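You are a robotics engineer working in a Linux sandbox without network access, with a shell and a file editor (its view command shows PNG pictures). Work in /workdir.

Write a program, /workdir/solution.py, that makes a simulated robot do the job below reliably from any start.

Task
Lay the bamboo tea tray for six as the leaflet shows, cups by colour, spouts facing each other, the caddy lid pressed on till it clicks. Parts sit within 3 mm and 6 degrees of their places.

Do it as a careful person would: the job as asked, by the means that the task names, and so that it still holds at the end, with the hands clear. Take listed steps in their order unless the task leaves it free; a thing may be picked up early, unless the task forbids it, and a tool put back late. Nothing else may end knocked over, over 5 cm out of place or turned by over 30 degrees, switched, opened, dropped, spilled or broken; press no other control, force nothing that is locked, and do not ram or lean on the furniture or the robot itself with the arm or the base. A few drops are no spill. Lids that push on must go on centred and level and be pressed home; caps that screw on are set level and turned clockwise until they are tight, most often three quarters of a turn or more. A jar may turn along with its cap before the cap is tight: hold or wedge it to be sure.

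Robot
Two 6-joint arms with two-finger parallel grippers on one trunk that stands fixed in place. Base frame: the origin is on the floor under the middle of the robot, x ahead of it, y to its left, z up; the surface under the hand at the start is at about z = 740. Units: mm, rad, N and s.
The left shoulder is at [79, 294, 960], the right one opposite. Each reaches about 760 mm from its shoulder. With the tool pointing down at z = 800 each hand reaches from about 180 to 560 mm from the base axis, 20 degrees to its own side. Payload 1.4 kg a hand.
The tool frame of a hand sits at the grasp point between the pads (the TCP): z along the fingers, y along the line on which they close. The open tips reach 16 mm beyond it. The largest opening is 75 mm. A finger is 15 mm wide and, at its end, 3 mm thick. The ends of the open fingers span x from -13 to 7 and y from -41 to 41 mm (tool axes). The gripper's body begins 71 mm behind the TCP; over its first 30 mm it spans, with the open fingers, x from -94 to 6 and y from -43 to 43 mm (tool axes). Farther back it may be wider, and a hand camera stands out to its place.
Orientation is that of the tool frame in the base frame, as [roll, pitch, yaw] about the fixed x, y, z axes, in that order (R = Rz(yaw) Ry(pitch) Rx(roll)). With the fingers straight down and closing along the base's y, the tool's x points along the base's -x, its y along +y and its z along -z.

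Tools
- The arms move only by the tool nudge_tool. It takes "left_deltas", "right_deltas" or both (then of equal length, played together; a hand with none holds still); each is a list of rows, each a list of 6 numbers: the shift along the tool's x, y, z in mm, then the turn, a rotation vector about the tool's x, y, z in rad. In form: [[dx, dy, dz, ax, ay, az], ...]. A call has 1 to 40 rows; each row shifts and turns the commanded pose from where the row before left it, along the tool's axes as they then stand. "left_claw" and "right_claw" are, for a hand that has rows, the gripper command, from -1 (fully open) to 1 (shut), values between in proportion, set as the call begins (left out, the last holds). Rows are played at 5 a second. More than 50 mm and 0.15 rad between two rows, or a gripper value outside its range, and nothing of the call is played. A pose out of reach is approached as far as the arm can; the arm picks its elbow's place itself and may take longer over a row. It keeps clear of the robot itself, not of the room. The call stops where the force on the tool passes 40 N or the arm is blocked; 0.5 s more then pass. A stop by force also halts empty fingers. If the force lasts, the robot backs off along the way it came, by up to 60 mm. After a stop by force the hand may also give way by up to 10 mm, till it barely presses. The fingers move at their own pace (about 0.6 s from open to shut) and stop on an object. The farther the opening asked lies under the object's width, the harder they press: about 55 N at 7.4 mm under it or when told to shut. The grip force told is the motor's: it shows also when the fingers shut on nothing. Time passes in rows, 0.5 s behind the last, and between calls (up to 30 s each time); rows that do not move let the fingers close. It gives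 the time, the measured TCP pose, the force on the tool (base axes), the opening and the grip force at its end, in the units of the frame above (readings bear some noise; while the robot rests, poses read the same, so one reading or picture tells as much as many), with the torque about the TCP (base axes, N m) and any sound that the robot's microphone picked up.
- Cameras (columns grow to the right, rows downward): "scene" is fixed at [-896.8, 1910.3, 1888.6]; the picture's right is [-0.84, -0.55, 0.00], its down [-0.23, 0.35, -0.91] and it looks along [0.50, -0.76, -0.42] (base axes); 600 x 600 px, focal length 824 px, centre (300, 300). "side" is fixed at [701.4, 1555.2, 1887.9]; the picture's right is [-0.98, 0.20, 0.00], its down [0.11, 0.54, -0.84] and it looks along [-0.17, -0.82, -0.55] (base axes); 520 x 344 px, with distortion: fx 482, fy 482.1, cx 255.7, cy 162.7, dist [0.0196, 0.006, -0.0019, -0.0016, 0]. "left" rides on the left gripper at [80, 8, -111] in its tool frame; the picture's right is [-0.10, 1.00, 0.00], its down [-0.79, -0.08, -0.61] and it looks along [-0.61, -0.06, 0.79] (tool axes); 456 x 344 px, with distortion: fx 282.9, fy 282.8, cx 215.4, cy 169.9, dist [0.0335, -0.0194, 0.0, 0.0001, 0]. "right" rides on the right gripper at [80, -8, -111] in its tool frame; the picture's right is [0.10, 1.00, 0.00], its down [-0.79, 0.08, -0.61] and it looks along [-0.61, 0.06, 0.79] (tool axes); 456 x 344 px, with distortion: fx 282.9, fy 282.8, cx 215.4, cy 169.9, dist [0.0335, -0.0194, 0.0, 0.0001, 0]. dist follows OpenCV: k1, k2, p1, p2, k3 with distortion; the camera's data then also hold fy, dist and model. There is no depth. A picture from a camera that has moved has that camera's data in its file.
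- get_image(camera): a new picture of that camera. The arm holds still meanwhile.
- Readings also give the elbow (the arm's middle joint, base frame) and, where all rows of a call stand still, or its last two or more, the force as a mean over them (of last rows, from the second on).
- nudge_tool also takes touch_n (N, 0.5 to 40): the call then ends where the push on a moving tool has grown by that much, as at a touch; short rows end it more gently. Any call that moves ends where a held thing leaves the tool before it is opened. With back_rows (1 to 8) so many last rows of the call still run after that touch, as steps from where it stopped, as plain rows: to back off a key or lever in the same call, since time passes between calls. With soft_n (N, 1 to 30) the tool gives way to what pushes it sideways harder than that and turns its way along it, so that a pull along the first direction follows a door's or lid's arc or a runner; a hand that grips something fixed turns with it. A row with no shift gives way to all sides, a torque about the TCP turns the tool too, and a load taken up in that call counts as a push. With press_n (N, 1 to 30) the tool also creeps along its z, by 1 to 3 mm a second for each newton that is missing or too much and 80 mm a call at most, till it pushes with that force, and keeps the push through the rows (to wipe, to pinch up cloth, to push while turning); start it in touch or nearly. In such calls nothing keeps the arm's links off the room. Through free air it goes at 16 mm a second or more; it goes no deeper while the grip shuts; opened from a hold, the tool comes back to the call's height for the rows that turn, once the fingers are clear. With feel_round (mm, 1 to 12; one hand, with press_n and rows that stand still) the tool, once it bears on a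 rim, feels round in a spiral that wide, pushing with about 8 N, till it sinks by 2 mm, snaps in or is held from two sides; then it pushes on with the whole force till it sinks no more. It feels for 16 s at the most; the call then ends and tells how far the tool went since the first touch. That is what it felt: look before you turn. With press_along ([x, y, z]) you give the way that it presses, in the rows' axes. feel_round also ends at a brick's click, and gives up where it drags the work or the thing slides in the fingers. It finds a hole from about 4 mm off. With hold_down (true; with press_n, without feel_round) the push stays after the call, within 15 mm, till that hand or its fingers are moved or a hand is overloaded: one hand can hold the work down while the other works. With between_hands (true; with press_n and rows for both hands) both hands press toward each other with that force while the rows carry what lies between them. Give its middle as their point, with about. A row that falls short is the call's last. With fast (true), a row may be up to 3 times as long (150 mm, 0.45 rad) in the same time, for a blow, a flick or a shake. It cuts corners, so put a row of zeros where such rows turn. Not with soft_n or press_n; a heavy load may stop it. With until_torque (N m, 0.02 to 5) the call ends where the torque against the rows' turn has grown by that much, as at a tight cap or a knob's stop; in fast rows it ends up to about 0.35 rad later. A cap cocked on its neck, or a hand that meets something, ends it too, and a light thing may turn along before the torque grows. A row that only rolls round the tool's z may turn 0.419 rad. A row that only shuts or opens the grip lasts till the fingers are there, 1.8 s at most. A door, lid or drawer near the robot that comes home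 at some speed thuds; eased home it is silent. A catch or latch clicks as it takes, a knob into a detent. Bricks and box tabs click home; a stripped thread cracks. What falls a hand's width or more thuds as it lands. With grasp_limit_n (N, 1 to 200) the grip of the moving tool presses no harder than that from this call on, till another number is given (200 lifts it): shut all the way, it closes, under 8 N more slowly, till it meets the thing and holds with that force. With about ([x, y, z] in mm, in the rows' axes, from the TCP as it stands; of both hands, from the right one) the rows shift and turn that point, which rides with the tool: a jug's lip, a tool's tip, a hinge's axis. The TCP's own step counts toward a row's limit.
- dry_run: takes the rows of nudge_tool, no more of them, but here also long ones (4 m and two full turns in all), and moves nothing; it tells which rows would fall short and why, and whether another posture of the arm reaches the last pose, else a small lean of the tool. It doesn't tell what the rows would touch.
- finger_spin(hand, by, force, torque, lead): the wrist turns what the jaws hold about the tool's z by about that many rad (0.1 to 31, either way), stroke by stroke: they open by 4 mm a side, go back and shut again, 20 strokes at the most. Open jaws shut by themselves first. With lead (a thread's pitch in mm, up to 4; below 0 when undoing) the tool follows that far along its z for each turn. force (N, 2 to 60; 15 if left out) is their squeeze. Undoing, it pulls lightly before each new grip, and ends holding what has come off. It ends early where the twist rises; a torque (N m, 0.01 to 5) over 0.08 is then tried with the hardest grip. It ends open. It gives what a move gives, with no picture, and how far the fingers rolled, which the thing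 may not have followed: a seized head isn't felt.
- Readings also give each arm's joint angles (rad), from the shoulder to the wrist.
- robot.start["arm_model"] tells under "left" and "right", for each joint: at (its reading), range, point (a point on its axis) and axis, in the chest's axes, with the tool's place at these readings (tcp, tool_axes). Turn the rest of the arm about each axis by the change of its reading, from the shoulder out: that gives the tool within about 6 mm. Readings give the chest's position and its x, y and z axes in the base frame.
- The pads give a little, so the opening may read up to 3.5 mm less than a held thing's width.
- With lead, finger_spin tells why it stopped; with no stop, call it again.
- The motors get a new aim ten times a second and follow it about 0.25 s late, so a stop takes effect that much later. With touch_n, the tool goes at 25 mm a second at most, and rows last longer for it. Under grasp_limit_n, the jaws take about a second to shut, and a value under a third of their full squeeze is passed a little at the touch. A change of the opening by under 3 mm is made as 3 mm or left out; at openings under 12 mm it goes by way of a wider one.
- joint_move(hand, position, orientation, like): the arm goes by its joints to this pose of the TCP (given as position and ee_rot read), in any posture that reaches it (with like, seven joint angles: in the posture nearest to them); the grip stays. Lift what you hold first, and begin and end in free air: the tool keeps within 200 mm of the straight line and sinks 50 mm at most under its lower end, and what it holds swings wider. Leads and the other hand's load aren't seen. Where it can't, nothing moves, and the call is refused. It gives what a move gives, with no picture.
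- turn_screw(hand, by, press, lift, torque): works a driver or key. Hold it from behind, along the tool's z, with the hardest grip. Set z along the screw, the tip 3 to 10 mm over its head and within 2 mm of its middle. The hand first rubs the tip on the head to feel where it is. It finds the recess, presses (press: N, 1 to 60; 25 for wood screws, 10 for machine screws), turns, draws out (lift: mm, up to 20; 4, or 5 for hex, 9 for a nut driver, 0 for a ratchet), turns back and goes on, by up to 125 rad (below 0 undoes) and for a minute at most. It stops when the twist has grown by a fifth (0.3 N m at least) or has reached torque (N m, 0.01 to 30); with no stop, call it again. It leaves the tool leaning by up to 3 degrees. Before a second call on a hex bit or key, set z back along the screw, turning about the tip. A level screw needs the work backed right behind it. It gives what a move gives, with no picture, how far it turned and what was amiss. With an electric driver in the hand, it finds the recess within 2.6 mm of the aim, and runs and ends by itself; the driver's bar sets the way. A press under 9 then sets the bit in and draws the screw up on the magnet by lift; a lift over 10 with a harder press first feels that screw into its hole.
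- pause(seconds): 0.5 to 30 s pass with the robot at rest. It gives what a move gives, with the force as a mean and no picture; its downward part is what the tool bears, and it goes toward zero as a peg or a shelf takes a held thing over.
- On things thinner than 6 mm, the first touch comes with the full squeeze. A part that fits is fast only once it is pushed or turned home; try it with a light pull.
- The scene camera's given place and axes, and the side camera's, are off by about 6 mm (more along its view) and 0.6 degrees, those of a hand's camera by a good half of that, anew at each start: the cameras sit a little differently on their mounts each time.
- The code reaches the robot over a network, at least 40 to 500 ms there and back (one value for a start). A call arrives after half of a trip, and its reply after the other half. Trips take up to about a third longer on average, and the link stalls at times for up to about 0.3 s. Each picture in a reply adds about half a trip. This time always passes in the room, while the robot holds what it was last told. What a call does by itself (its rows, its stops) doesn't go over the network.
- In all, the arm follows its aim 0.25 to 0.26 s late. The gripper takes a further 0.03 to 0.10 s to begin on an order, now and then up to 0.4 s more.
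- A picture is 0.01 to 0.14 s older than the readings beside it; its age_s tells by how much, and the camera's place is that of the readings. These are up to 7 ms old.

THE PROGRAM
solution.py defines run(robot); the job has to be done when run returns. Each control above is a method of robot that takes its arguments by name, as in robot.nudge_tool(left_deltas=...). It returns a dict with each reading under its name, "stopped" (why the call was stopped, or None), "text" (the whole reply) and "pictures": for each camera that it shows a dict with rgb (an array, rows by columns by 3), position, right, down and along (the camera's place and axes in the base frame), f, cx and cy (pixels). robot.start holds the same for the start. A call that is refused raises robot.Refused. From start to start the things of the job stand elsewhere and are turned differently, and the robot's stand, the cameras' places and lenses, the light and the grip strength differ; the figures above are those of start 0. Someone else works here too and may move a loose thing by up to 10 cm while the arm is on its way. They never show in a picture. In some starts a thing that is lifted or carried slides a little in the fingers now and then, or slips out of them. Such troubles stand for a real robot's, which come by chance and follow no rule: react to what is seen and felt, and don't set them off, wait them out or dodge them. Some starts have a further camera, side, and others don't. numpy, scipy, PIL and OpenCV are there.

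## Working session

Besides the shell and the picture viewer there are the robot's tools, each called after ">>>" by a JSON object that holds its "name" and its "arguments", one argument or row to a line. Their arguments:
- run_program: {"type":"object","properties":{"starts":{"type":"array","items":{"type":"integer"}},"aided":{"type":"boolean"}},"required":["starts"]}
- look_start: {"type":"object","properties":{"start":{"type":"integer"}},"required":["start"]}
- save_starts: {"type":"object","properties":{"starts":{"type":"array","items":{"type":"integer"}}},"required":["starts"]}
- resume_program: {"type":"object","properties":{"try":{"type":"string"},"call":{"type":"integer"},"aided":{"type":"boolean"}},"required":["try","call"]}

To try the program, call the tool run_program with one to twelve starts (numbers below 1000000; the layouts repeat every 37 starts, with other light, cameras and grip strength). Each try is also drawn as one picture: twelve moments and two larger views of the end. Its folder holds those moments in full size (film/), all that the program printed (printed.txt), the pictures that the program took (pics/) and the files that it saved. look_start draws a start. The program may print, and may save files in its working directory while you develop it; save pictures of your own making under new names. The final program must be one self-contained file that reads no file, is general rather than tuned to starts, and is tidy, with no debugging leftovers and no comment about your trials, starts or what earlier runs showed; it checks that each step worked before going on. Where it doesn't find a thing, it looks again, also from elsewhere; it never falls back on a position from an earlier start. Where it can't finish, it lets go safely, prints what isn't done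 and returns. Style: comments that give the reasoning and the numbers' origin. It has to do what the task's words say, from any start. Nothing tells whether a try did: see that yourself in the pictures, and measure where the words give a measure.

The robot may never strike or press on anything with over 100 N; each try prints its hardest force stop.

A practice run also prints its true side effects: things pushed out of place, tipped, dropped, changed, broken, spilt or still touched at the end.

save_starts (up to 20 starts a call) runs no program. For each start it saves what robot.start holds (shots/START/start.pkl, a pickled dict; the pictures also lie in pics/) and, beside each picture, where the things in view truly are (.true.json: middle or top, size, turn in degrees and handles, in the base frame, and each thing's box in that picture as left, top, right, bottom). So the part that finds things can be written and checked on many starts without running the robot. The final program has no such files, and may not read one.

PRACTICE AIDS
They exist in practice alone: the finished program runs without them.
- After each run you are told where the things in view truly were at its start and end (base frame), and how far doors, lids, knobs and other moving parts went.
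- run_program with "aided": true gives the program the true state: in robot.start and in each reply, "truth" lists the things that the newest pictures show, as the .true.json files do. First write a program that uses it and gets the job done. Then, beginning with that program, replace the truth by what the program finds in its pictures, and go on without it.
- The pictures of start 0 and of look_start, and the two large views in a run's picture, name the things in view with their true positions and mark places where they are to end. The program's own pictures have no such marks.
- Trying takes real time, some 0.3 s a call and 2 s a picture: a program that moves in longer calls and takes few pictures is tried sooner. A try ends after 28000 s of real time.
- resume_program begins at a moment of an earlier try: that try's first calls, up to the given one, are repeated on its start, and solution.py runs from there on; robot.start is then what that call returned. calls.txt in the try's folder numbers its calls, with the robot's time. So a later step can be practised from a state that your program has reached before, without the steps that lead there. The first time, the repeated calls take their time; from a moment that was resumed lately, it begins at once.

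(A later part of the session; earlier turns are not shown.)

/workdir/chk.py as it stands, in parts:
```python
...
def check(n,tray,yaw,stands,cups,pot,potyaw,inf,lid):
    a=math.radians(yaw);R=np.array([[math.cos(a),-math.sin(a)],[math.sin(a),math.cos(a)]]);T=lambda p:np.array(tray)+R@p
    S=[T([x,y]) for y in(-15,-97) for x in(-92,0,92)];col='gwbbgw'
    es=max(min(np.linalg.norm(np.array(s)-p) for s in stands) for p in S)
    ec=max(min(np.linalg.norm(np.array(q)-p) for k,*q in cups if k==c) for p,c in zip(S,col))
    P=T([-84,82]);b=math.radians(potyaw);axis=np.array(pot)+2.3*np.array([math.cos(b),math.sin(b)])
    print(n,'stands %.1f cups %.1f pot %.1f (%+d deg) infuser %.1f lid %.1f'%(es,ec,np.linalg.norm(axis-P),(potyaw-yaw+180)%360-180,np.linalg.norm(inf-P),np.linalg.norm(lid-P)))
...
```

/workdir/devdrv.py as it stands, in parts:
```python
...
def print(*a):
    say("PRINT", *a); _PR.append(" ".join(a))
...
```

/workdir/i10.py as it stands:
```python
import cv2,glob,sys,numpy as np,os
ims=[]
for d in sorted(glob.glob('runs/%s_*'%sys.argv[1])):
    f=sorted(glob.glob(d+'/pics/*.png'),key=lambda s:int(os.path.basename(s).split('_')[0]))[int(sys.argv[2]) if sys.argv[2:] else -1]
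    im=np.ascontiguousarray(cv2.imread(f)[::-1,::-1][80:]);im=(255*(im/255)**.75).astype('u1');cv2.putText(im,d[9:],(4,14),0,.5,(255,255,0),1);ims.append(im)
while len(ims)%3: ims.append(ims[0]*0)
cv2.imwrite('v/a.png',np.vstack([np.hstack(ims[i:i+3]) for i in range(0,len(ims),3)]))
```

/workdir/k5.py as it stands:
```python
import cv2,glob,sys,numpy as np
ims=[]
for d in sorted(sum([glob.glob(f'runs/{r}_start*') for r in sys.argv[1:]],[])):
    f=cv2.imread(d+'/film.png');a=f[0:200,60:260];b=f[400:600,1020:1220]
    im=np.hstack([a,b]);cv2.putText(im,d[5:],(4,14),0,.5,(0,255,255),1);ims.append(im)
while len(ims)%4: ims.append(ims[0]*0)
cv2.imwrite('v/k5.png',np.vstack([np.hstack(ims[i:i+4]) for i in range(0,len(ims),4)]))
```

```bash
cd /workdir; cat > chk2.py <<'E'
from chk import check
check(36,(393,-47),-90,[(380,44),(295,-139),(297,45),(296,-46),(379,-48),(378,-140)],[('g',379,45),('w',296,-140),('b',298,45),('b',378,-141),('g',297,-46),('w',379,-49)],(476,38),-91,(476,35),(477,35))
check(209,(481,-51),-88,[(381,36),(466,-53),(463,40),(387,-148),(384,-55),(470,-144)],[('g',463,40),('w',388,-148),('b',470,-145),('b',381,36),('g',385,-56),('w',466,-54)],(560,37),-88,(561,35),(801,181))
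check(345,(475,-55),-90,[(461,37),(461,-56),(378,-56),(379,-147),(378,37),(461,-148)],[('g',462,38),('w',461,-57),('b',461,-147),('b',378,38),('g',378,-55),('w',380,-147)],(558,31),-89,(557,28),(557,28))
check(353,(443,-6),-94,[(428,-6),(346,1),(353,92),(421,-97),(436,88),(340,-91)],[('g',437,88),('w',339,-92),('b',421,-97),('b',354,92),('g',347,1),('w',429,-7)],(531,73),-90,(531,71),(531,72))
check(335,(452,-16),-89,[(437,-17),(358,-110),(436,76),(439,-108),(354,74),(356,-18)],[('g',437,76),('w',358,-111),('b',439,-109),('b',355,73),('g',357,-18),('w',438,-17)],(534,71),-90,(534,69),(534,69))
check(349,(459,-26),0,[(366,-40),(551,-122),(551,-40),(459,-41),(367,-123),(459,-123)],[('g',367,-41),('w',459,-42),('b',552,-40),('b',367,-124),('g',458,-123),('w',552,-122)],(372,56),0,(374,56),(374,55))
check(356,(440,-1),-91,[(428,92),(342,-92),(345,92),(344,0),(425,-2),(422,-93)],[('g',428,92),('w',426,-3),('b',423,-93),('b',346,91),('g',345,1),('w',342,-93)],(524,82),-92,(523,80),(522,80))
check(361,(461,-22),-90,[(446,-23),(365,-23),(364,69),(448,-114),(446,70),(365,-116)],[('g',447,70),('w',446,-24),('b',448,-114),('b',364,68),('g',365,-23),('w',365,-117)],(542,64),-89,(543,61),(542,61))
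check(363,(408,-6),-87,[(306,80),(311,-11),(397,-99),(315,-104),(388,84),(393,-8)],[('g',388,84),('w',393,-8),('b',398,-99),('b',306,80),('g',311,-11),('w',316,-104)],(485,84),-87,(486,80),(487,80))
check(367,(431,0),93,[(442,92),(447,0),(529,5),(450,-92),(524,96),(533,-87)],[('g',530,5),('w',524,95),('b',534,-87),('b',441,92),('g',450,-92),('w',448,-1)],(352,-90),92,(353,-89),(353,-90))
check(350,(492,-109),-89,[(478,-110),(397,-202),(393,-19),(478,-202),(476,-16),(395,-111)],[('g',395,-110),('w',479,-110),('b',478,-201),('b',392,-20),('g',476,-15),('w',397,-202)],(573,-22),-88,(572,-24),(572,-23))
E
python3 chk2.py; python3 i10.py 046; python3 k5.py 046; ls runs/046_start349; ls runs/046_start349/pics | wc -l; head -5 runs/046_start349/calls.txt | cut -c1-250; cat runs/046_start349/printed.txt
```

```text
36 stands 2.2 cups 2.2 pot 1.6 (-1 deg) infuser 2.2 lid 2.8
209 stands 1.7 cups 2.5 pot 1.1 (+0 deg) infuser 1.3 lid 281.3
345 stands 1.4 cups 2.2 pot 1.1 (+1 deg) infuser 1.0 lid 1.0
353 stands 1.9 cups 2.8 pot 1.4 (+4 deg) infuser 1.1 lid 0.3
335 stands 1.4 cups 2.1 pot 1.6 (-1 deg) infuser 1.5 lid 1.5
349 stands 1.4 cups 1.4 pot 0.7 (+0 deg) infuser 1.0 lid 1.4
356 stands 1.6 cups 2.5 pot 1.9 (-1 deg) infuser 1.6 lid 2.1
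361 stands 2.2 cups 3.2 pot 1.0 (+1 deg) infuser 1.0 lid 1.4
363 stands 1.4 cups 1.2 pot 0.6 (+0 deg) infuser 2.2 lid 2.6
367 stands 1.3 cups 2.7 pot 1.7 (-1 deg) infuser 1.0 lid 1.9
350 stands 1.4 cups 2.4 pot 0.9 (+1 deg) infuser 0.7 lid 0.8
calls.txt
film
film.png
pics
printed.txt
solution.py
542
1 0.1 s get_image
2 0.2 s get_image
3 2.7 s nudge_tool
4 4.9 s nudge_tool
5 5.0 s get_image
Trying again, as the brush does not go into its seat.
Trying again, as the brush has shifted in the fingers.
Trying again, as the stand has shifted in the fingers.
Not done: brush.
```

View /workdir/v/a.png

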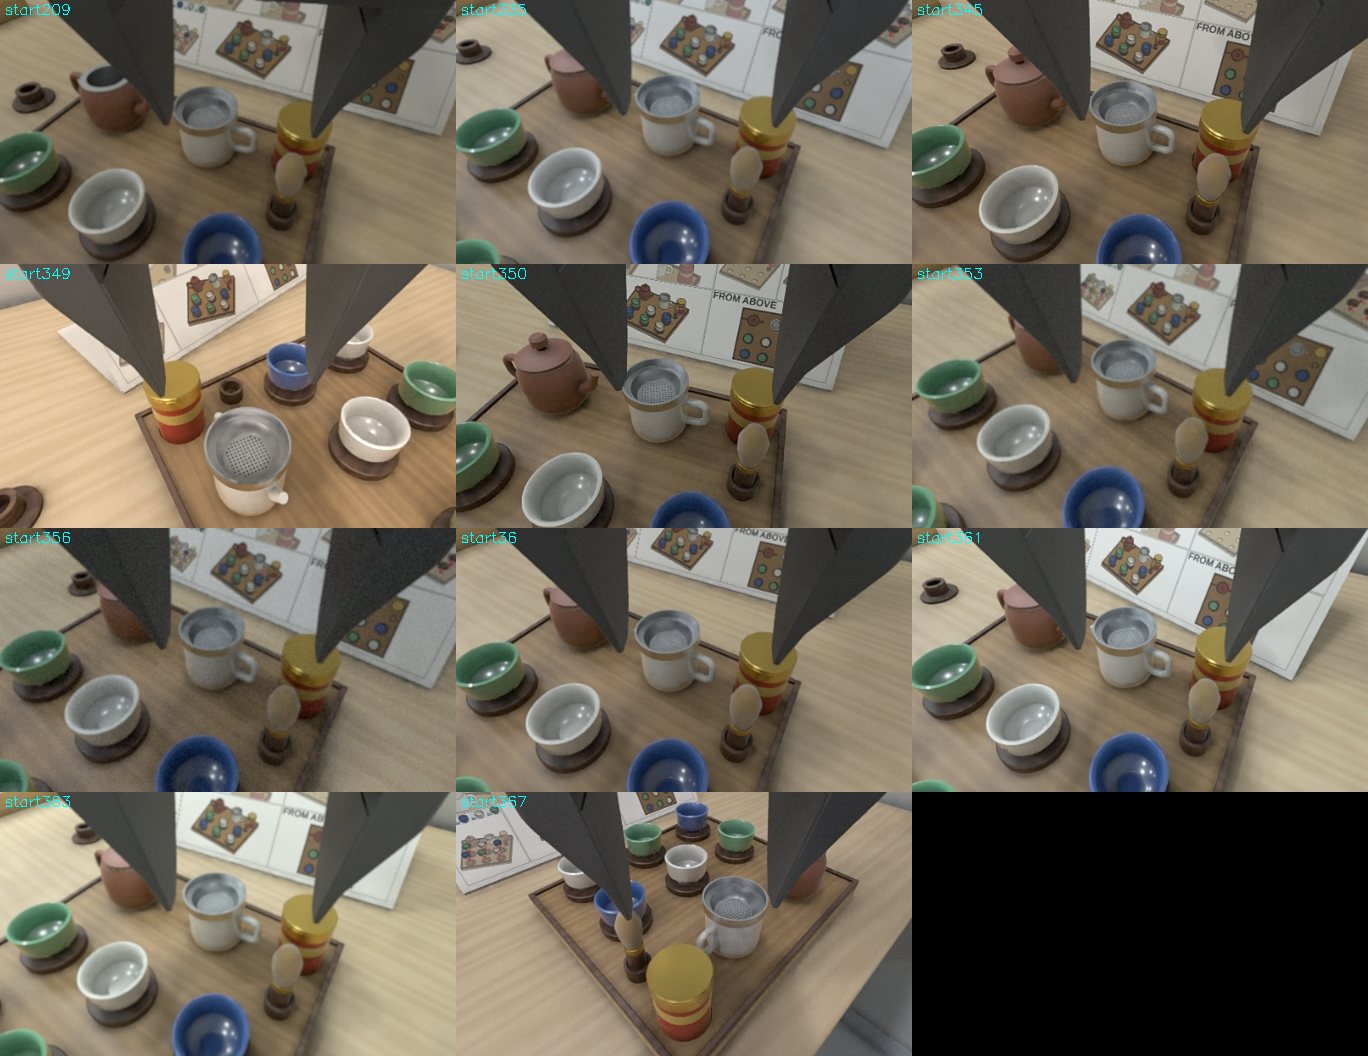

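View /workdir/runs/046_start349/film.png

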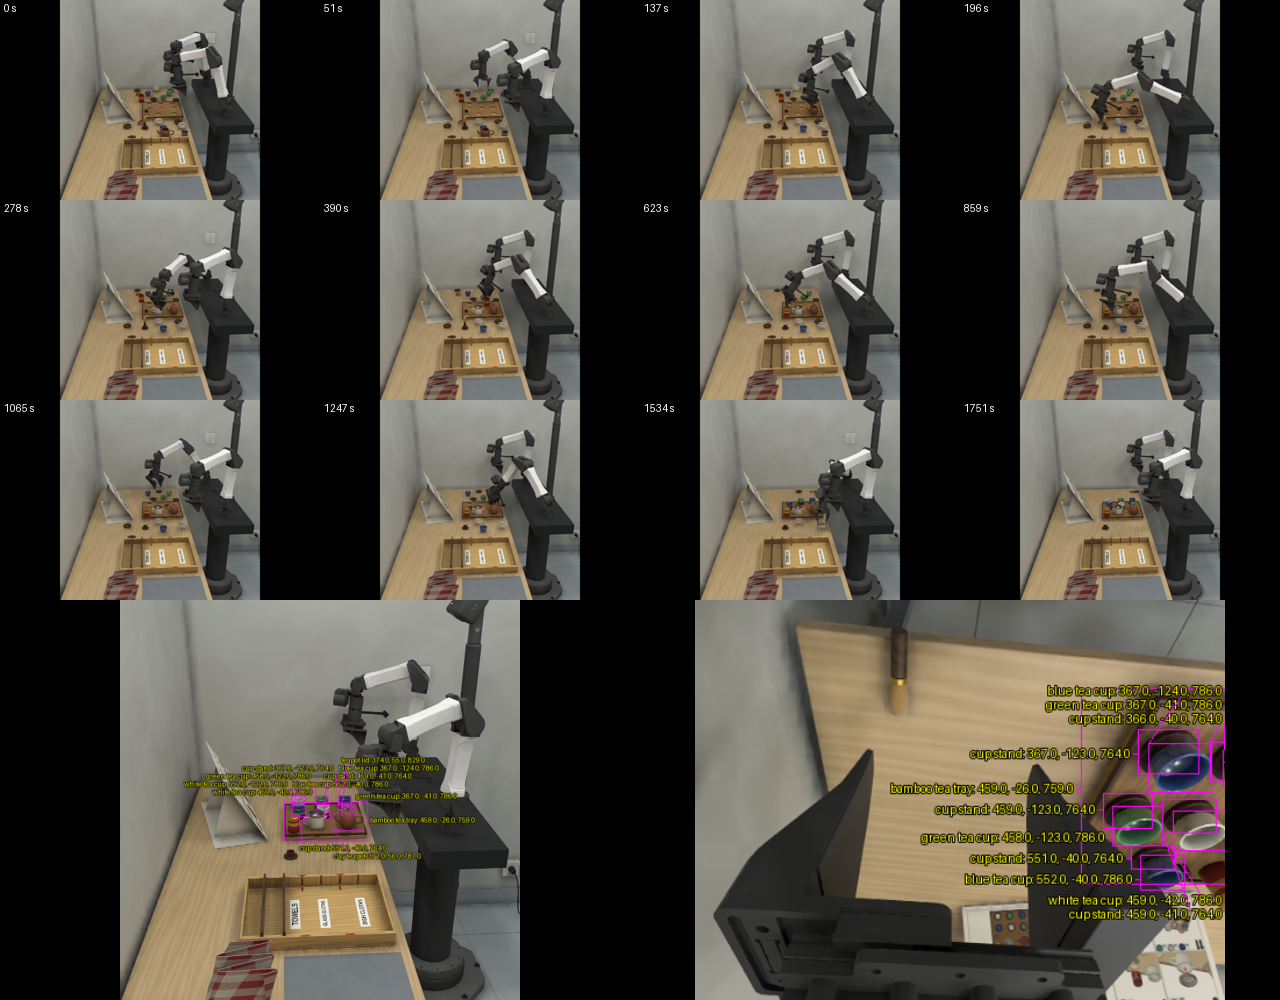

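```bash
cd /workdir; sed -n 2085,2586p solution.py
```

```text
            elif doubted:
                part = min(doubted, key=lambda thing: thing.pose()[2, 3])
                last_place = part.pose()[:3, 3]
                if not self.examine(part):
                    self.lost.append((part.name, last_place))
            elif self.lost:
                if self.lost[-1][0] in self.missing():
                    self.search(*self.lost[-1])
                self.lost.pop()
            else:
                return


# ---------------------------------------------------------------------------
# Handling: taking a part, setting it down or into its seat, pressing the caddy's lid home.
# ---------------------------------------------------------------------------

SQUEEZE = 35  # N; ample for the heaviest part, and still gentle to the thin ones
OVERSHOOT = 2.0  # a part is lowered this much too far, which the soft arm turns into under 1 N
GENTLY, FIRMLY = 4.0, 11.0  # strides of lowering: to feel a touch, and to overcome the joints' or a seat's friction
HOP_HEIGHT = 4.5  # over a seat's mouth; the arm scatters by 1.2 mm in height
NEAR_ENOUGH = 2.1  # the task's 3 mm, less what a picture may err by and a part may shift as it is let go
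FINGERTIPS = np.array([2.0, 0.0, 16.6])


class Seat:
    """Where a part belongs: a place on the tray, or a height in the part of the seat `under` it.

    The part goes in by `depth` and has `play` to each side."""

    def __init__(self, tray, name, place, depth, play, under=None, yaw=0.0):
        self.tray, self.name, self.rest, self.under = tray, name, upright(place, yaw), under
        self.depth, self.play = depth, play
        self.part, self.tries = None, 0

    def base(self):
        return self.under and self.under.part

    def nominal(self):
        return (self.under.nominal() if self.under else self.tray.pose()) @ self.rest

    def pose(self):
        return self.base().pose() @ self.rest if self.base() else self.nominal()

    def askew(self, part):
        """By how much a part with a spout is turned from its direction."""
        return abs(yaw_of(inverse(self.nominal()) @ part.pose())) if part.shape.tubes else 0.0

    def takes(self, part, leniency=1.0):
        """Whether the part is down in this seat, within the task's 3 mm and 6 degrees."""
        there, place = part.pose(), self.pose()
        errors = [flat_distance(there, place) / 2.8, flat_distance(there, self.nominal()) / 2.7, lean_of(there) / 0.11,
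                  abs(there[2, 3] - place[2, 3]) / min(self.depth / 2, 3.5)]
        return part.name == self.name and not part.hand and max(errors) < leniency and self.askew(part) < 0.09

    def blocked_by(self, part):
        """Whether this part lies in the seat or too close to it."""
        place, columns = self.pose(), part.shape.columns(part.pose())
        apart = np.hypot(*(columns[:, :2] - place[:2, 3]).T) - columns[:, 3] - KINDS[self.name].shape.radius
        return bool(((apart < 12) & (columns[:, 2] > place[2, 3])).any())

    def aim(self, misses, heading):
        """How far off the seat's middle, as the pictures show it, to aim the part's foot.

        At first toward the leaflet's place, so that errors don't add up in a stack, but 1.1 mm clear of the rim.
        After `misses`, at which the part met the rim, it is where the part is likeliest to enter:
        pictures err more along the camera's heading than across it."""
        if not misses:
            back = (self.nominal() - self.pose())[:3, 3] * [1, 1, 0]
            return back * np.clip((self.play - 1.1) / (np.linalg.norm(back) + 1e-9), 0, 1)
        errors = np.mgrid[-3:3.1:0.3, -3:3.1:0.3, :1].reshape(3, -1).T
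        places = errors @ rot([0, 0, heading]).T

        def enters(offset, blur):
            return 1 / (1 + np.exp((np.hypot(*(places - offset).T[:2]) - self.play) / blur))

        odds = (1 + ((errors / [0.7, 0.4, 1]) ** 2).sum(1) / 4) ** -3
        for miss in misses:
            odds *= 1.02 - enters(miss, 0.15)
        return max(places, key=lambda place: odds @ enters(place, 0.3))


class Handler(Watcher):
    """Moves single parts, and checks each step by feel or by sight."""

    def give_up(self, arm, part, reason):
        """A part in doubt is looked at closely, or else set down and taken anew."""
        self.room.mishaps.append((arm, arm.tool(), FAILED))
        part.doubted = True
        raise Trouble(reason)

    @contextlib.contextmanager
    def then_rising(self, arm):
        """However the work down there ends, the hand goes straight up from it, slowly at first."""
        try:
            yield
        finally:
            start = arm.aim()
            top = raised(arm, start, start[2, 3] + HOVER)
            self.went(arm, arm.steer([arm.reading_for(blend(start, top, share))
                                      for share in (0.05, 0.14, 0.3, 0.52, 0.78, 0.95, 1)]))

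    def home_in(self, arm, point, place):
        """Bring a point of the tool frame to a place in free air, as the readings tell it."""
        for _ in range(4):
            self.went(arm, arm.hop(point, place))
            if np.linalg.norm((apply(arm.tool(), point) - place) / [1.5, 1.5, 4]) < 1:
                break

    def lower(self, arm, point, level, stride=GENTLY):
        """Lower a point of the tool frame to a level for as long as it follows; returns its height over that.

        The force readings are too rough to tell a touch. The command gets at most
        `stride` ahead of the point instead, which presses with a third of a newton for each mm."""
        stride *= max(1, flat_distance(arm.tool(), pose(arm.base)) / 480) ** 2  # a stretched arm is softer
        height, lag = apply(arm.tool(), point)[2] - level, 0.0
        while height > 0.8 and lag < 0.68 * stride:
            drop = min(stride - lag, max(0.75 * height, min(height, 3)))
            self.went(arm, arm.step(point, -drop))
            sunk = height - (apply(arm.tool(), point)[2] - level)
            height, lag = height - sunk, drop - sunk + lag * (sunk < 0.7 * drop)
        return height

    def pick(self, part, move):
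        arm, kind, planned = move.arm, KINDS[part.name], part.pose()
        pads = (kind.tips + 5) * UP
        self.travel(arm, raised(arm, move.grasp, move.grasp[2, 3] + hover_for(kind)), opening_for(kind))
        self.check(arm, part)
        shift = apply(part.pose(), pads) - apply(planned, pads)
        if np.linalg.norm(shift) > 6 or (part.shape.tubes and abs(yaw_of(inverse(planned) @ part.pose())) > 0.12):
            raise Trouble("the " + part.name + " has been moved")
        grasp = shifted(move.grasp, shift)
        clear = part.shape.columns(part.pose())[:, 2].max() + 3 - apply(grasp, FINGERTIPS)[2]
        by_bevels = abs(planned[:3, 2] @ grasp[:3, 1]) > 0.35  # the lid's dome then holds the hand up by 3 or 4 mm
        with self.then_rising(arm):
            self.home_in(arm, ORIGIN, grasp[:3, 3] + clear * UP)
            if self.lower(arm, ORIGIN, grasp[2, 3], FIRMLY) > (7 if by_bevels else 4):
                self.give_up(arm, part, "a finger has met something")
            arm.grip(0, grasp_limit_n=SQUEEZE)
            if abs(arm.width - kind.width) > 6:
                arm.grip(opening_for(kind))
                self.give_up(arm, part, "the fingers have missed the " + part.name)
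            # Shutting has centred the part between the pads and laid it along them, unless they hold a knob's bevels.
            tool, there = arm.tool(), part.pose()
            across, axis, middle = tool[:3, 1], there[:3, 2], apply(there, pads)
            there = there if by_bevels else about(middle, (axis @ across) * np.cross(across, axis)) @ there
            part.move(shifted(there, ((tool[:3, 3] - middle) @ across) * across), IN_HAND, hand=arm)
            arm.holds, part.false_alarms = part, 0
            # A grip on bevels is unsure, and a part that lay may have shown its spout's direction wrongly.
            part.doubted = by_bevels or (bool(part.shape.tubes) and lean_of(there) > FALLEN)
            for either in self.arms:
                either.clicked = False
        if by_bevels:  # it lay far out, where a swing to the side would pass close by the leaflet
            self.drive(arm, shifted(arm.aim(), (arm.base - arm.aim()[:3, 3]) * [0.15, 0.15, 0]))

    def approach(self, arm, tool, height):
        """Glide to a height above this pose, unless the way the part now sits in the fingers rules it out."""
        part, above = arm.holds, shifted(tool, height * UP)
        columns = obstacles(self.room, part, part.pose(tool), with_tubes=False)
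        if (not arm.reaches(tool, -0.04) or not arm.reaches(above, -0.04)
                or self.room.clearance(arm, shifted(tool, 2 * UP), arm.width, columns, low=True) < 0):
            raise Trouble("the " + part.name + " has shifted in the fingers")
        self.went(arm, arm.glide(above, 15))

    def let_go(self, arm):
        part, arm.holds = arm.holds, None
        self.room.settle(part, part.pose(), LET_GO)
        arm.grip(min(OPENING, arm.width + 12))

    def verify(self, arm, part, place, play):
        """Look whether a part stands at its place, and put it in doubt if not.

        One picture hardly tells how far off a slim part is, so the test is whether
        it shows the part at the place about as well as in the pose that fits best."""
        picture = self.look(arm, part)
        scene = [thing for thing in self.room.things if thing is not part]
        lean = 0.005 * part.shape.height / part.shape.radius
        spread = (play / 2, play / 2, 0.8, lean, lean, 0.03)
        standing = Thing(part.name, part.shape, upright(place, yaw_of(part.pose())), spread)
        fit([picture], [standing], [standing.error], (6,) + FINE, scene)
        part.doubted = borne_out([picture], standing, scene) < max(PRESENT, 0.8 * borne_out([picture], part, scene))
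        if not part.doubted:
            self.room.settle(part, standing.pose(), SEEN)

    def set_down(self, part, move):
        """Set the held part down on a free spot; by feel alone if it isn't clear how it sits in the fingers."""
        arm = move.arm
        self.travel(arm, shifted(holding(part, move.spot, move.heading, move.lean), APPROACH * UP))
        self.look(arm)
        if self.room.tray.doubted:
            raise Trouble("the tray is not where it was")
        tool, doubt = holding(part, move.spot, move.heading, move.lean), 20 * part.doubted
        self.approach(arm, tool, APPROACH + doubt)
        with self.then_rising(arm):
            if self.lower(arm, ORIGIN, tool[2, 3] + 3 + doubt, FIRMLY) > 4:
                self.give_up(arm, part, "something is in the way of the " + part.name)
            self.lower(arm, ORIGIN, tool[2, 3] - OVERSHOOT)
            self.let_go(arm)
        if move.lean or doubt or part.shape.tubes:
            part.doubted = True
        else:
            self.verify(arm, part, [*part.pose()[:2, 3], move.spot[2, 3]], 6)
            there = part.pose()
            part.doubted |= abs(there[2, 3] - move.spot[2, 3]) > 3
            self.room.settle(part, upright([*there[:2, 3], move.spot[2, 3]], yaw_of(there)), SEEN)

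    def line_up(self, arm, seat, heading, aim):
        """Hop until a picture shows the held part straight and just over the seat's mouth."""
        part, held_up = arm.holds, 0
        for attempt in range(12):
            mouth, patience = shifted(seat.pose(), aim + seat.depth * UP), 1 + attempt / 8
            height = part.pose()[2, 3] - mouth[2, 3]
            straight = max(lean_of(part.pose()) / 0.025, seat.askew(part) / 0.035) < patience
            held_up = held_up + 1 if attempt and height > HOP_HEIGHT + 7 else 0
            if held_up == 2:
                self.lost += [(name, mouth[:3, 3]) for name in self.missing()]
                raise Trouble("something is in the way of the " + part.name)
            centred = flat_distance(part.pose(), mouth) < max(0.6, 0.45 * seat.play) + 0.1 * (attempt - 1)
            if attempt and straight and centred and not held_up:
                break
            if part.shape.tubes:
                heading = yaw_of(seat.nominal()) + heading_of(grip_on(part))
            if not straight or height > APPROACH:
                self.approach(arm, holding(part, shifted(seat.pose(), aim), heading), seat.depth + APPROACH)
                self.check(arm, base=seat.base())
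            self.went(arm, arm.hop(arm.foot(), seat.pose()[:3, 3] + aim + (seat.depth + HOP_HEIGHT) * UP))
            self.check(arm, base=seat.base())

    def insert(self, part, move, seat):
        """Lower the held part into its seat and let go; where it meets the rim, it is lifted and aimed anew."""
        arm, misses, drifts = move.arm, [], [ORIGIN]  # a stretched arm drifts aside on the way down, alike each time
        down = min(0.62 * seat.depth, 12)  # the fingertips may meet the rim before the part is all the way in
        spared = np.clip(seat.depth - 7.5, -OVERSHOOT, 2)  # a part that is well inside needn't be lowered all the way
        self.travel(arm, shifted(holding(part, seat.pose(), move.heading), (seat.depth + APPROACH) * UP))
        self.check(arm, base=seat.base())
        with self.then_rising(arm):
            for attempt in range(8):
                self.line_up(arm, seat, move.heading, seat.aim(misses, move.heading) - np.mean(drifts, axis=0))
                level, lined_up = seat.pose()[2, 3] + spared, (part.pose() - seat.pose())[:3, 3]
                if down < self.lower(arm, arm.foot(), level) + spared < seat.depth - 0.7:
                    self.lower(arm, arm.foot(), level, FIRMLY)  # it has begun to enter, and only rubs
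                self.check(arm, base=seat.base())
                offset = (part.pose() - seat.pose())[:3, 3]
                near = flat_distance(part.pose(), seat.nominal()) < NEAR_ENOUGH + 0.06 * attempt
                if arm.clicked or (offset[2] < down and near and seat.askew(part) < 0.06):
                    self.let_go(arm)
                    break
                # A foot that the rim has swung aside no longer tells where it came down.
                if lean_of(part.pose()) * (KINDS[part.name].tips + 5) < 2:
                    if down < offset[2] < seat.depth + 1.5:  # any higher, and it was only the joints' friction
                        misses.append(offset)
                    if not down < offset[2] < seat.depth - 0.7:  # there the seat's mouth has pushed it aside
                        drifts.append((offset - lined_up) * [1, 1, 0])
                self.went(arm, arm.step(arm.foot(), seat.depth + 10 - offset[2]))
            else:
                self.give_up(arm, part, "the " + part.name + " does not go into its seat")
        self.verify(arm, part, seat.pose()[:3, 3], seat.play)
        part.doubted |= not seat.takes(part)

    def press(self, seat):
        """Push on the lid's middle with the shut fingertips, step by step harder; True if it has clicked."""
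        lid = seat.part
        costs = {arm: grasp_costs(self.room, arm, lid, lid.pose()) for arm in self.arms}
        move = cheapest(best_move(arm, lid, cost, cost, lid.pose()) for arm, cost in costs.items())
        arm = move.arm

        def top(height):
            return apply(lid.pose(), lid.shape.height * UP) + height * UP

        self.travel(arm, pose(top(30), move.grasp[:3, :3]) @ pose(-FINGERTIPS), 0)
        self.check(arm, lid)
        with self.then_rising(arm):
            self.home_in(arm, FINGERTIPS, top(6))
            self.lower(arm, FINGERTIPS, top(-3)[2])
            for force in range(4, 33, 4):  # push fits take up to 30 N
                # The catch may take early, even while the lid is set on; a firm push after that brings it home.
                home = force >= 16 and any(either.clicked for either in self.arms)
                completed = arm.push(FINGERTIPS, force)
                if home or not completed:
                    break
            if completed:
                arm.push(FINGERTIPS, force / 2)
                arm.push(FINGERTIPS, 0)
        lid.doubted = not any(either.clicked for either in self.arms)
        return not lid.doubted


# ---------------------------------------------------------------------------
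# The job, in the leaflet's order.
# ---------------------------------------------------------------------------

LID_TRAVEL = 1.5  # the caddy's lid rests this much higher until it has clicked
TRIES = 14  # moves for the sake of one seat before it is passed over
SETBACKS = 40  # troubles in all before the job is given up


def leaflet_seats(tray):
    """The seats in the order of the steps. Heights, depths and plays follow from the parts' shapes."""
    seat, sunk = functools.partial(Seat, tray), Tray.DECK - Tray.FLOOR
    recesses = [(x, y, Tray.FLOOR) for x, y, _ in Tray.RECESSES]
    teapot = seat("teapot", recesses[0], sunk, 2.2)
    infuser = seat("infuser", 19.5 * UP, 42.4, 2.0, teapot)
    teapot_lid = seat("teapot lid", 38 * UP, 6.3, 2.1, infuser)
    pitcher = seat("pitcher", recesses[1], sunk, 1.9, yaw=math.pi)  # its spout faces the teapot's
    strainer = seat("strainer", 49 * UP, 9, 2.0, pitcher)
    caddy = seat("caddy", recesses[2], sunk, 1.45)
    caddy_lid = seat("caddy lid", (54 + LID_TRAVEL) * UP, 9.8 - LID_TRAVEL, 1.0, caddy)
    brush = seat("brush", (*Tray.HOLDER, Tray.FLOOR), 21.1, 0.85)
    stands = [seat("stand", recess, sunk, 1.75) for recess in recesses[3:]]
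    colours = "green", "white", "blue", "blue", "green", "white"  # the middle row, then the near one, from the left
    cups = [seat(colour + " cup", 11.2 * UP, 4.8, 2.3, stand) for colour, stand in zip(colours, stands)]
    return [teapot, infuser, teapot_lid, pitcher, strainer, caddy, caddy_lid, brush, *stands, *cups]


class Job(Handler):
    def __init__(self, robot):
        super().__init__(robot)
        self.seats, self.clicked, self.setbacks = [], False, 0

    def loose_parts(self):
        """The parts that are not in a seat yet; the brush's stand is no part of the set and stays where it is."""
        seated = [seat.part for seat in self.seats]
        return [thing for thing in self.room.things[2:] if thing not in seated and thing.name != "brush stand"]

    def pick_costs(self, part):
        """For each arm, the costs of taking the part; one that is held stays in that grasp."""
        if part.hand:
            costs = np.full((len(TILTS), len(HEADINGS)), np.inf)
            costs[:, np.cos(HEADINGS - heading_of(grip_on(part))).argmax()] = 0
            return {part.hand: costs}
        return {arm: grasp_costs(self.room, arm, part, part.pose()) for arm in self.arms}

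    def put_costs(self, seat):
        """For each arm, the costs of holding a part in the seat; stretched beyond 500 mm it steers less finely."""
        part, place = Thing(seat.name, KINDS[seat.name].shape), seat.pose()
        return {arm: grasp_costs(self.room, arm, part, place, seat.depth)
                + (max(0, flat_distance(place, pose(arm.base)) - 500) / 60 / seat.play) ** 2 for arm in self.arms}

    def choose(self, seat):
        """A part for this seat, such that the other seats of its kind can be served too; None if there is none."""
        parts = [part for part in self.loose_parts() if part.name == seat.name]
        parts = [part for part in parts if part.tray] or parts
        if len(parts) < 2:
            return next(iter(parts), None)
        others = [other for other in self.seats if other.name == seat.name and not other.part and other is not seat]
        seats, costs = [seat] + others[:len(parts) - 1], {}
        puts = {one: self.put_costs(one) for one in seats}
        for part in parts:
            picks = self.pick_costs(part) if lean_of(part.pose()) < FALLEN else {}
            for one in seats:
                move = cheapest(best_move(arm, part, cost, puts[one][arm], one.pose()) for arm, cost in picks.items())
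                costs[part, one] = min(move.cost, 2 * AWKWARD) * (1.01 if one is seat else 1)  # the awkward ones last
        orders = itertools.permutations(parts, len(seats))
        return min(orders, key=lambda order: sum(map(costs.get, zip(order, seats))))[0]

    def plan(self, part, seat=None, wanted=None):
        """The next move for bringing a part to a seat, or only out of the way, as that of a `wanted` grasp.

        Its cost is infinite if there is none."""
        room = self.room
        if not part.hand and lean_of(part.pose()) > FALLEN:
            return righting_move(room, self.arms, part, part.pose())
        picks, puts, move = self.pick_costs(part), self.put_costs(seat) if seat else {}, Move(np.inf)
        if seat and not part.doubted:
            direct = {part.hand: held_costs(room, part, seat.pose(), seat.depth)} if part.hand else puts
            move = cheapest(best_move(arm, part, cost, direct[arm], seat.pose()) for arm, cost in picks.items())
        if move.cost > AWKWARD:
            spots = [spot for spot in free_spots(room, part, on_deck=bool(seat))
                     if wanted is None or flat_distance(spot, wanted @ pose(HAND_MIDDLE)) > 170]
            for lean in leans_for(part.shape) if part.hand and move.cost == np.inf else [0.0]:
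                move = cheapest([move, laying_move(room, self.arms, part, spots, lean) if abs(lean) == ON_SIDE
                                 else by_way_of_spot(room, part, spots, picks, puts, lean)])
                if move.cost < np.inf:
                    break
        if move.cost == np.inf and part.name == "teapot lid" and not part.hand:
            return stretching_move(room, self.arms, part)
        return Move(np.inf) if seat and not part.hand and move.cost > DEAD_END else move

    def make_way(self, part, seat):
        """A loose part that keeps the hand from this one, and the move that takes it away.

        It is found by planning as if all other loose parts were gone."""
        room, things = self.room, self.room.things
        others = [other for other in self.loose_parts() if other is not part]
        room.things = [thing for thing in things if thing not in others]
        wanted = self.plan(part, seat)
        room.things = things
        for other in others if wanted.cost < np.inf else []:
            columns = other.shape.columns(other.pose())
            if room.clearance(wanted.arm, wanted.grasp, opening_for(KINDS[part.name]), columns, low=True) <= 1:
                if (move := self.plan(other, wanted=wanted.grasp)).cost < np.inf:
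                    return other, move
        return part, Move(np.inf)

    def serve(self, seat):
        """Make one move for this seat's sake; False if there is none to make."""
        loose = self.loose_parts()
        blockers = [part for part in loose if not part.hand and seat.blocked_by(part)]
        part = next((part for part in loose if part.hand), None)
        if not part:
            part = blockers[0] if blockers else self.choose(seat)
            if not part:
                return seat.name in self.missing() and self.search(seat.name)
            # Whatever lies on it comes off first.
            part = max((other for other in loose if overlap(other, part)),
                       key=lambda other: apply(other.pose(), other.shape.middle)[2])
        goal = seat if part.name == seat.name and set(blockers) <= {part} else None
        move = self.plan(part, goal)
        if move.cost == np.inf and not part.hand:
            part, move = self.make_way(part, goal)
        if move.cost == np.inf:
            return False
        if not part.hand:
            self.pick(part, move)
        if move.spot is not None:
            self.set_down(part, move)
        elif move.heading is not None:
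            self.insert(part, move, seat)
        return True

    def take_stock(self):
        """Clear up all doubts, and note which seats are filled."""
        self.clear_doubts()
        for seat in self.seats:
            supported = seat.base() or not seat.under
            if seat.part and not (supported and seat.part in self.room.things and seat.takes(seat.part, 1.25)):
                seat.part = None
                self.clicked &= seat.name != "caddy lid"
            for part in self.loose_parts() if supported and not seat.part else []:
                if seat.takes(part):
                    seat.part, there = part, part.pose()
                    self.room.settle(part, shifted(there, (seat.pose() - there)[2, 3] * UP), SEEN)

    def undone(self):
        return [seat for seat in self.seats if not seat.part or (seat.name == "caddy lid" and not self.clicked)]

    def work(self):
        """Fill the seats in their order, looking and planning anew after anything that goes wrong."""
        for seat in self.seats:
            seat.tries = 0
        while self.setbacks < SETBACKS:
            try:
                self.take_stock()
                seats = [seat for seat in self.undone() if seat.tries < TRIES and (seat.base() or not seat.under)]
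                if not seats:
                    return
                seat = seats[0]
                seat.tries += 1
                if seat.part and not any(arm.holds for arm in self.arms):
                    self.close_caddy(seat)
                elif not self.serve(seat):
                    seat.tries = TRIES
            except (Trouble, np.linalg.LinAlgError) as trouble:  # a degenerate fit is a failed step like any other
                self.setbacks += 1
                print(f"Trying again, as {trouble}.")

    def close_caddy(self, seat):
        seat.tries += 3
        self.clicked = self.press(seat)
        if self.clicked:
            self.room.settle(seat.part, shifted(seat.part.pose(), -LID_TRAVEL * UP), SEEN)

    def empty_hands(self):
        """Set down what a hand still holds: on a free spot, or failing that on whatever is under it."""
        for arm in self.arms:
            for _ in range(3):
                with contextlib.suppress(Trouble):
                    if arm.holds and (move := self.plan(arm.holds)).cost < np.inf:
                        self.set_down(arm.holds, move)
            if arm.holds:
                with contextlib.suppress(Trouble), self.then_rising(arm):
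                    arm.holds.doubted = True
                    self.lower(arm, arm.foot(), TABLE - OVERSHOOT, 8)
                    self.let_go(arm)

    def inspect(self):
        """Look the tray over, quarter by quarter."""
        for x, y in ((-80, 70), (-60, -60), (60, -60), (80, 70)):
            self.views_of(apply(self.room.tray.pose(), [x, y, 45]), CLOSE)
        self.take_stock()

    def do(self):
        if not any(self.survey() for _ in range(3)):
            print("Not done: the tray was not found.")
            return
        self.seats = leaflet_seats(self.room.tray)
        for _ in range(3):
            self.work()
            self.empty_hands()
            with contextlib.suppress(Trouble):
                self.inspect()
            if not self.undone():
                break
        for arm in self.arms:
            with contextlib.suppress(Trouble):
                self.drive(arm, arm.park)
        undone = ["the click of the " * bool(seat.part) + seat.name for seat in self.undone()]
        print("Not done: " + ", ".join(undone) + "." if undone else "The tray is laid.")


def run(robot):
    Job(robot).do()
```

```bash
cd /workdir; cat > m1.py <<'E'
import cv2,glob,sys,numpy as np,os
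d,t0,t1,n=sys.argv[1],float(sys.argv[2]),float(sys.argv[3]),int(sys.argv[4])
T={}
for l in open(d+'/calls.txt'):
    p=l.split();T[int(p[0])]=float(p[1])
fs=sorted(glob.glob(d+'/pics/*.png'),key=lambda s:int(os.path.basename(s).split('_')[0]))
g=[int(l.split()[0]) for l in open(d+'/calls.txt') if 'get_image' in l]
fs=[f for f in fs]
print(len(fs),len(g),[os.path.basename(f) for f in fs[:8]])
fs=fs[len(fs)-len(g):] if len(fs)>=len(g) else fs
sel=[(f,c) for f,c in zip(fs,g) if t0<=T[c]<=t1]
print(len(sel))
if len(sel)>n: sel=[sel[int(i)] for i in np.linspace(0,len(sel)-1,n)]
ims=[]
for f,c in sel:
    im=cv2.resize(np.ascontiguousarray(cv2.imread(f)[::-1,::-1]),(274,206),interpolation=cv2.INTER_AREA);cv2.putText(im,'#%d %ds %s'%(c,T[c],os.path.basename(f)[:-4]),(4,14),0,.45,(0,255,255),1);ims.append(im)
while len(ims)%6: ims.append(ims[0]*0)
cv2.imwrite(sys.argv[5],np.vstack([np.hstack(ims[i:i+6]) for i in range(0,len(ims),6)]))
E
python3 m1.py runs/046_start349 560 1050 42 v/m1.png; python3 m1.py runs/046_start209 150 330 30 v/m2.png; ls runs/046_start349/pics | sed -n 1,12p
```

```text
271 267 ['000_scene.png', '000_left.png', '000_right.png', '000_side.png', '001_left.png', '002_right.png', '005_left.png', '008_left.png']
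76
308 304 ['000_scene.png', '000_left.png', '000_right.png', '000_side.png', '001_left.png', '002_right.png', '006_left.png', '008_left.png']
28
000_left.json
000_left.png
000_right.json
000_right.png
000_scene.json
000_scene.png
000_side.json
000_side.png
001_left.json
001_left.png
002_right.json
002_right.png
```

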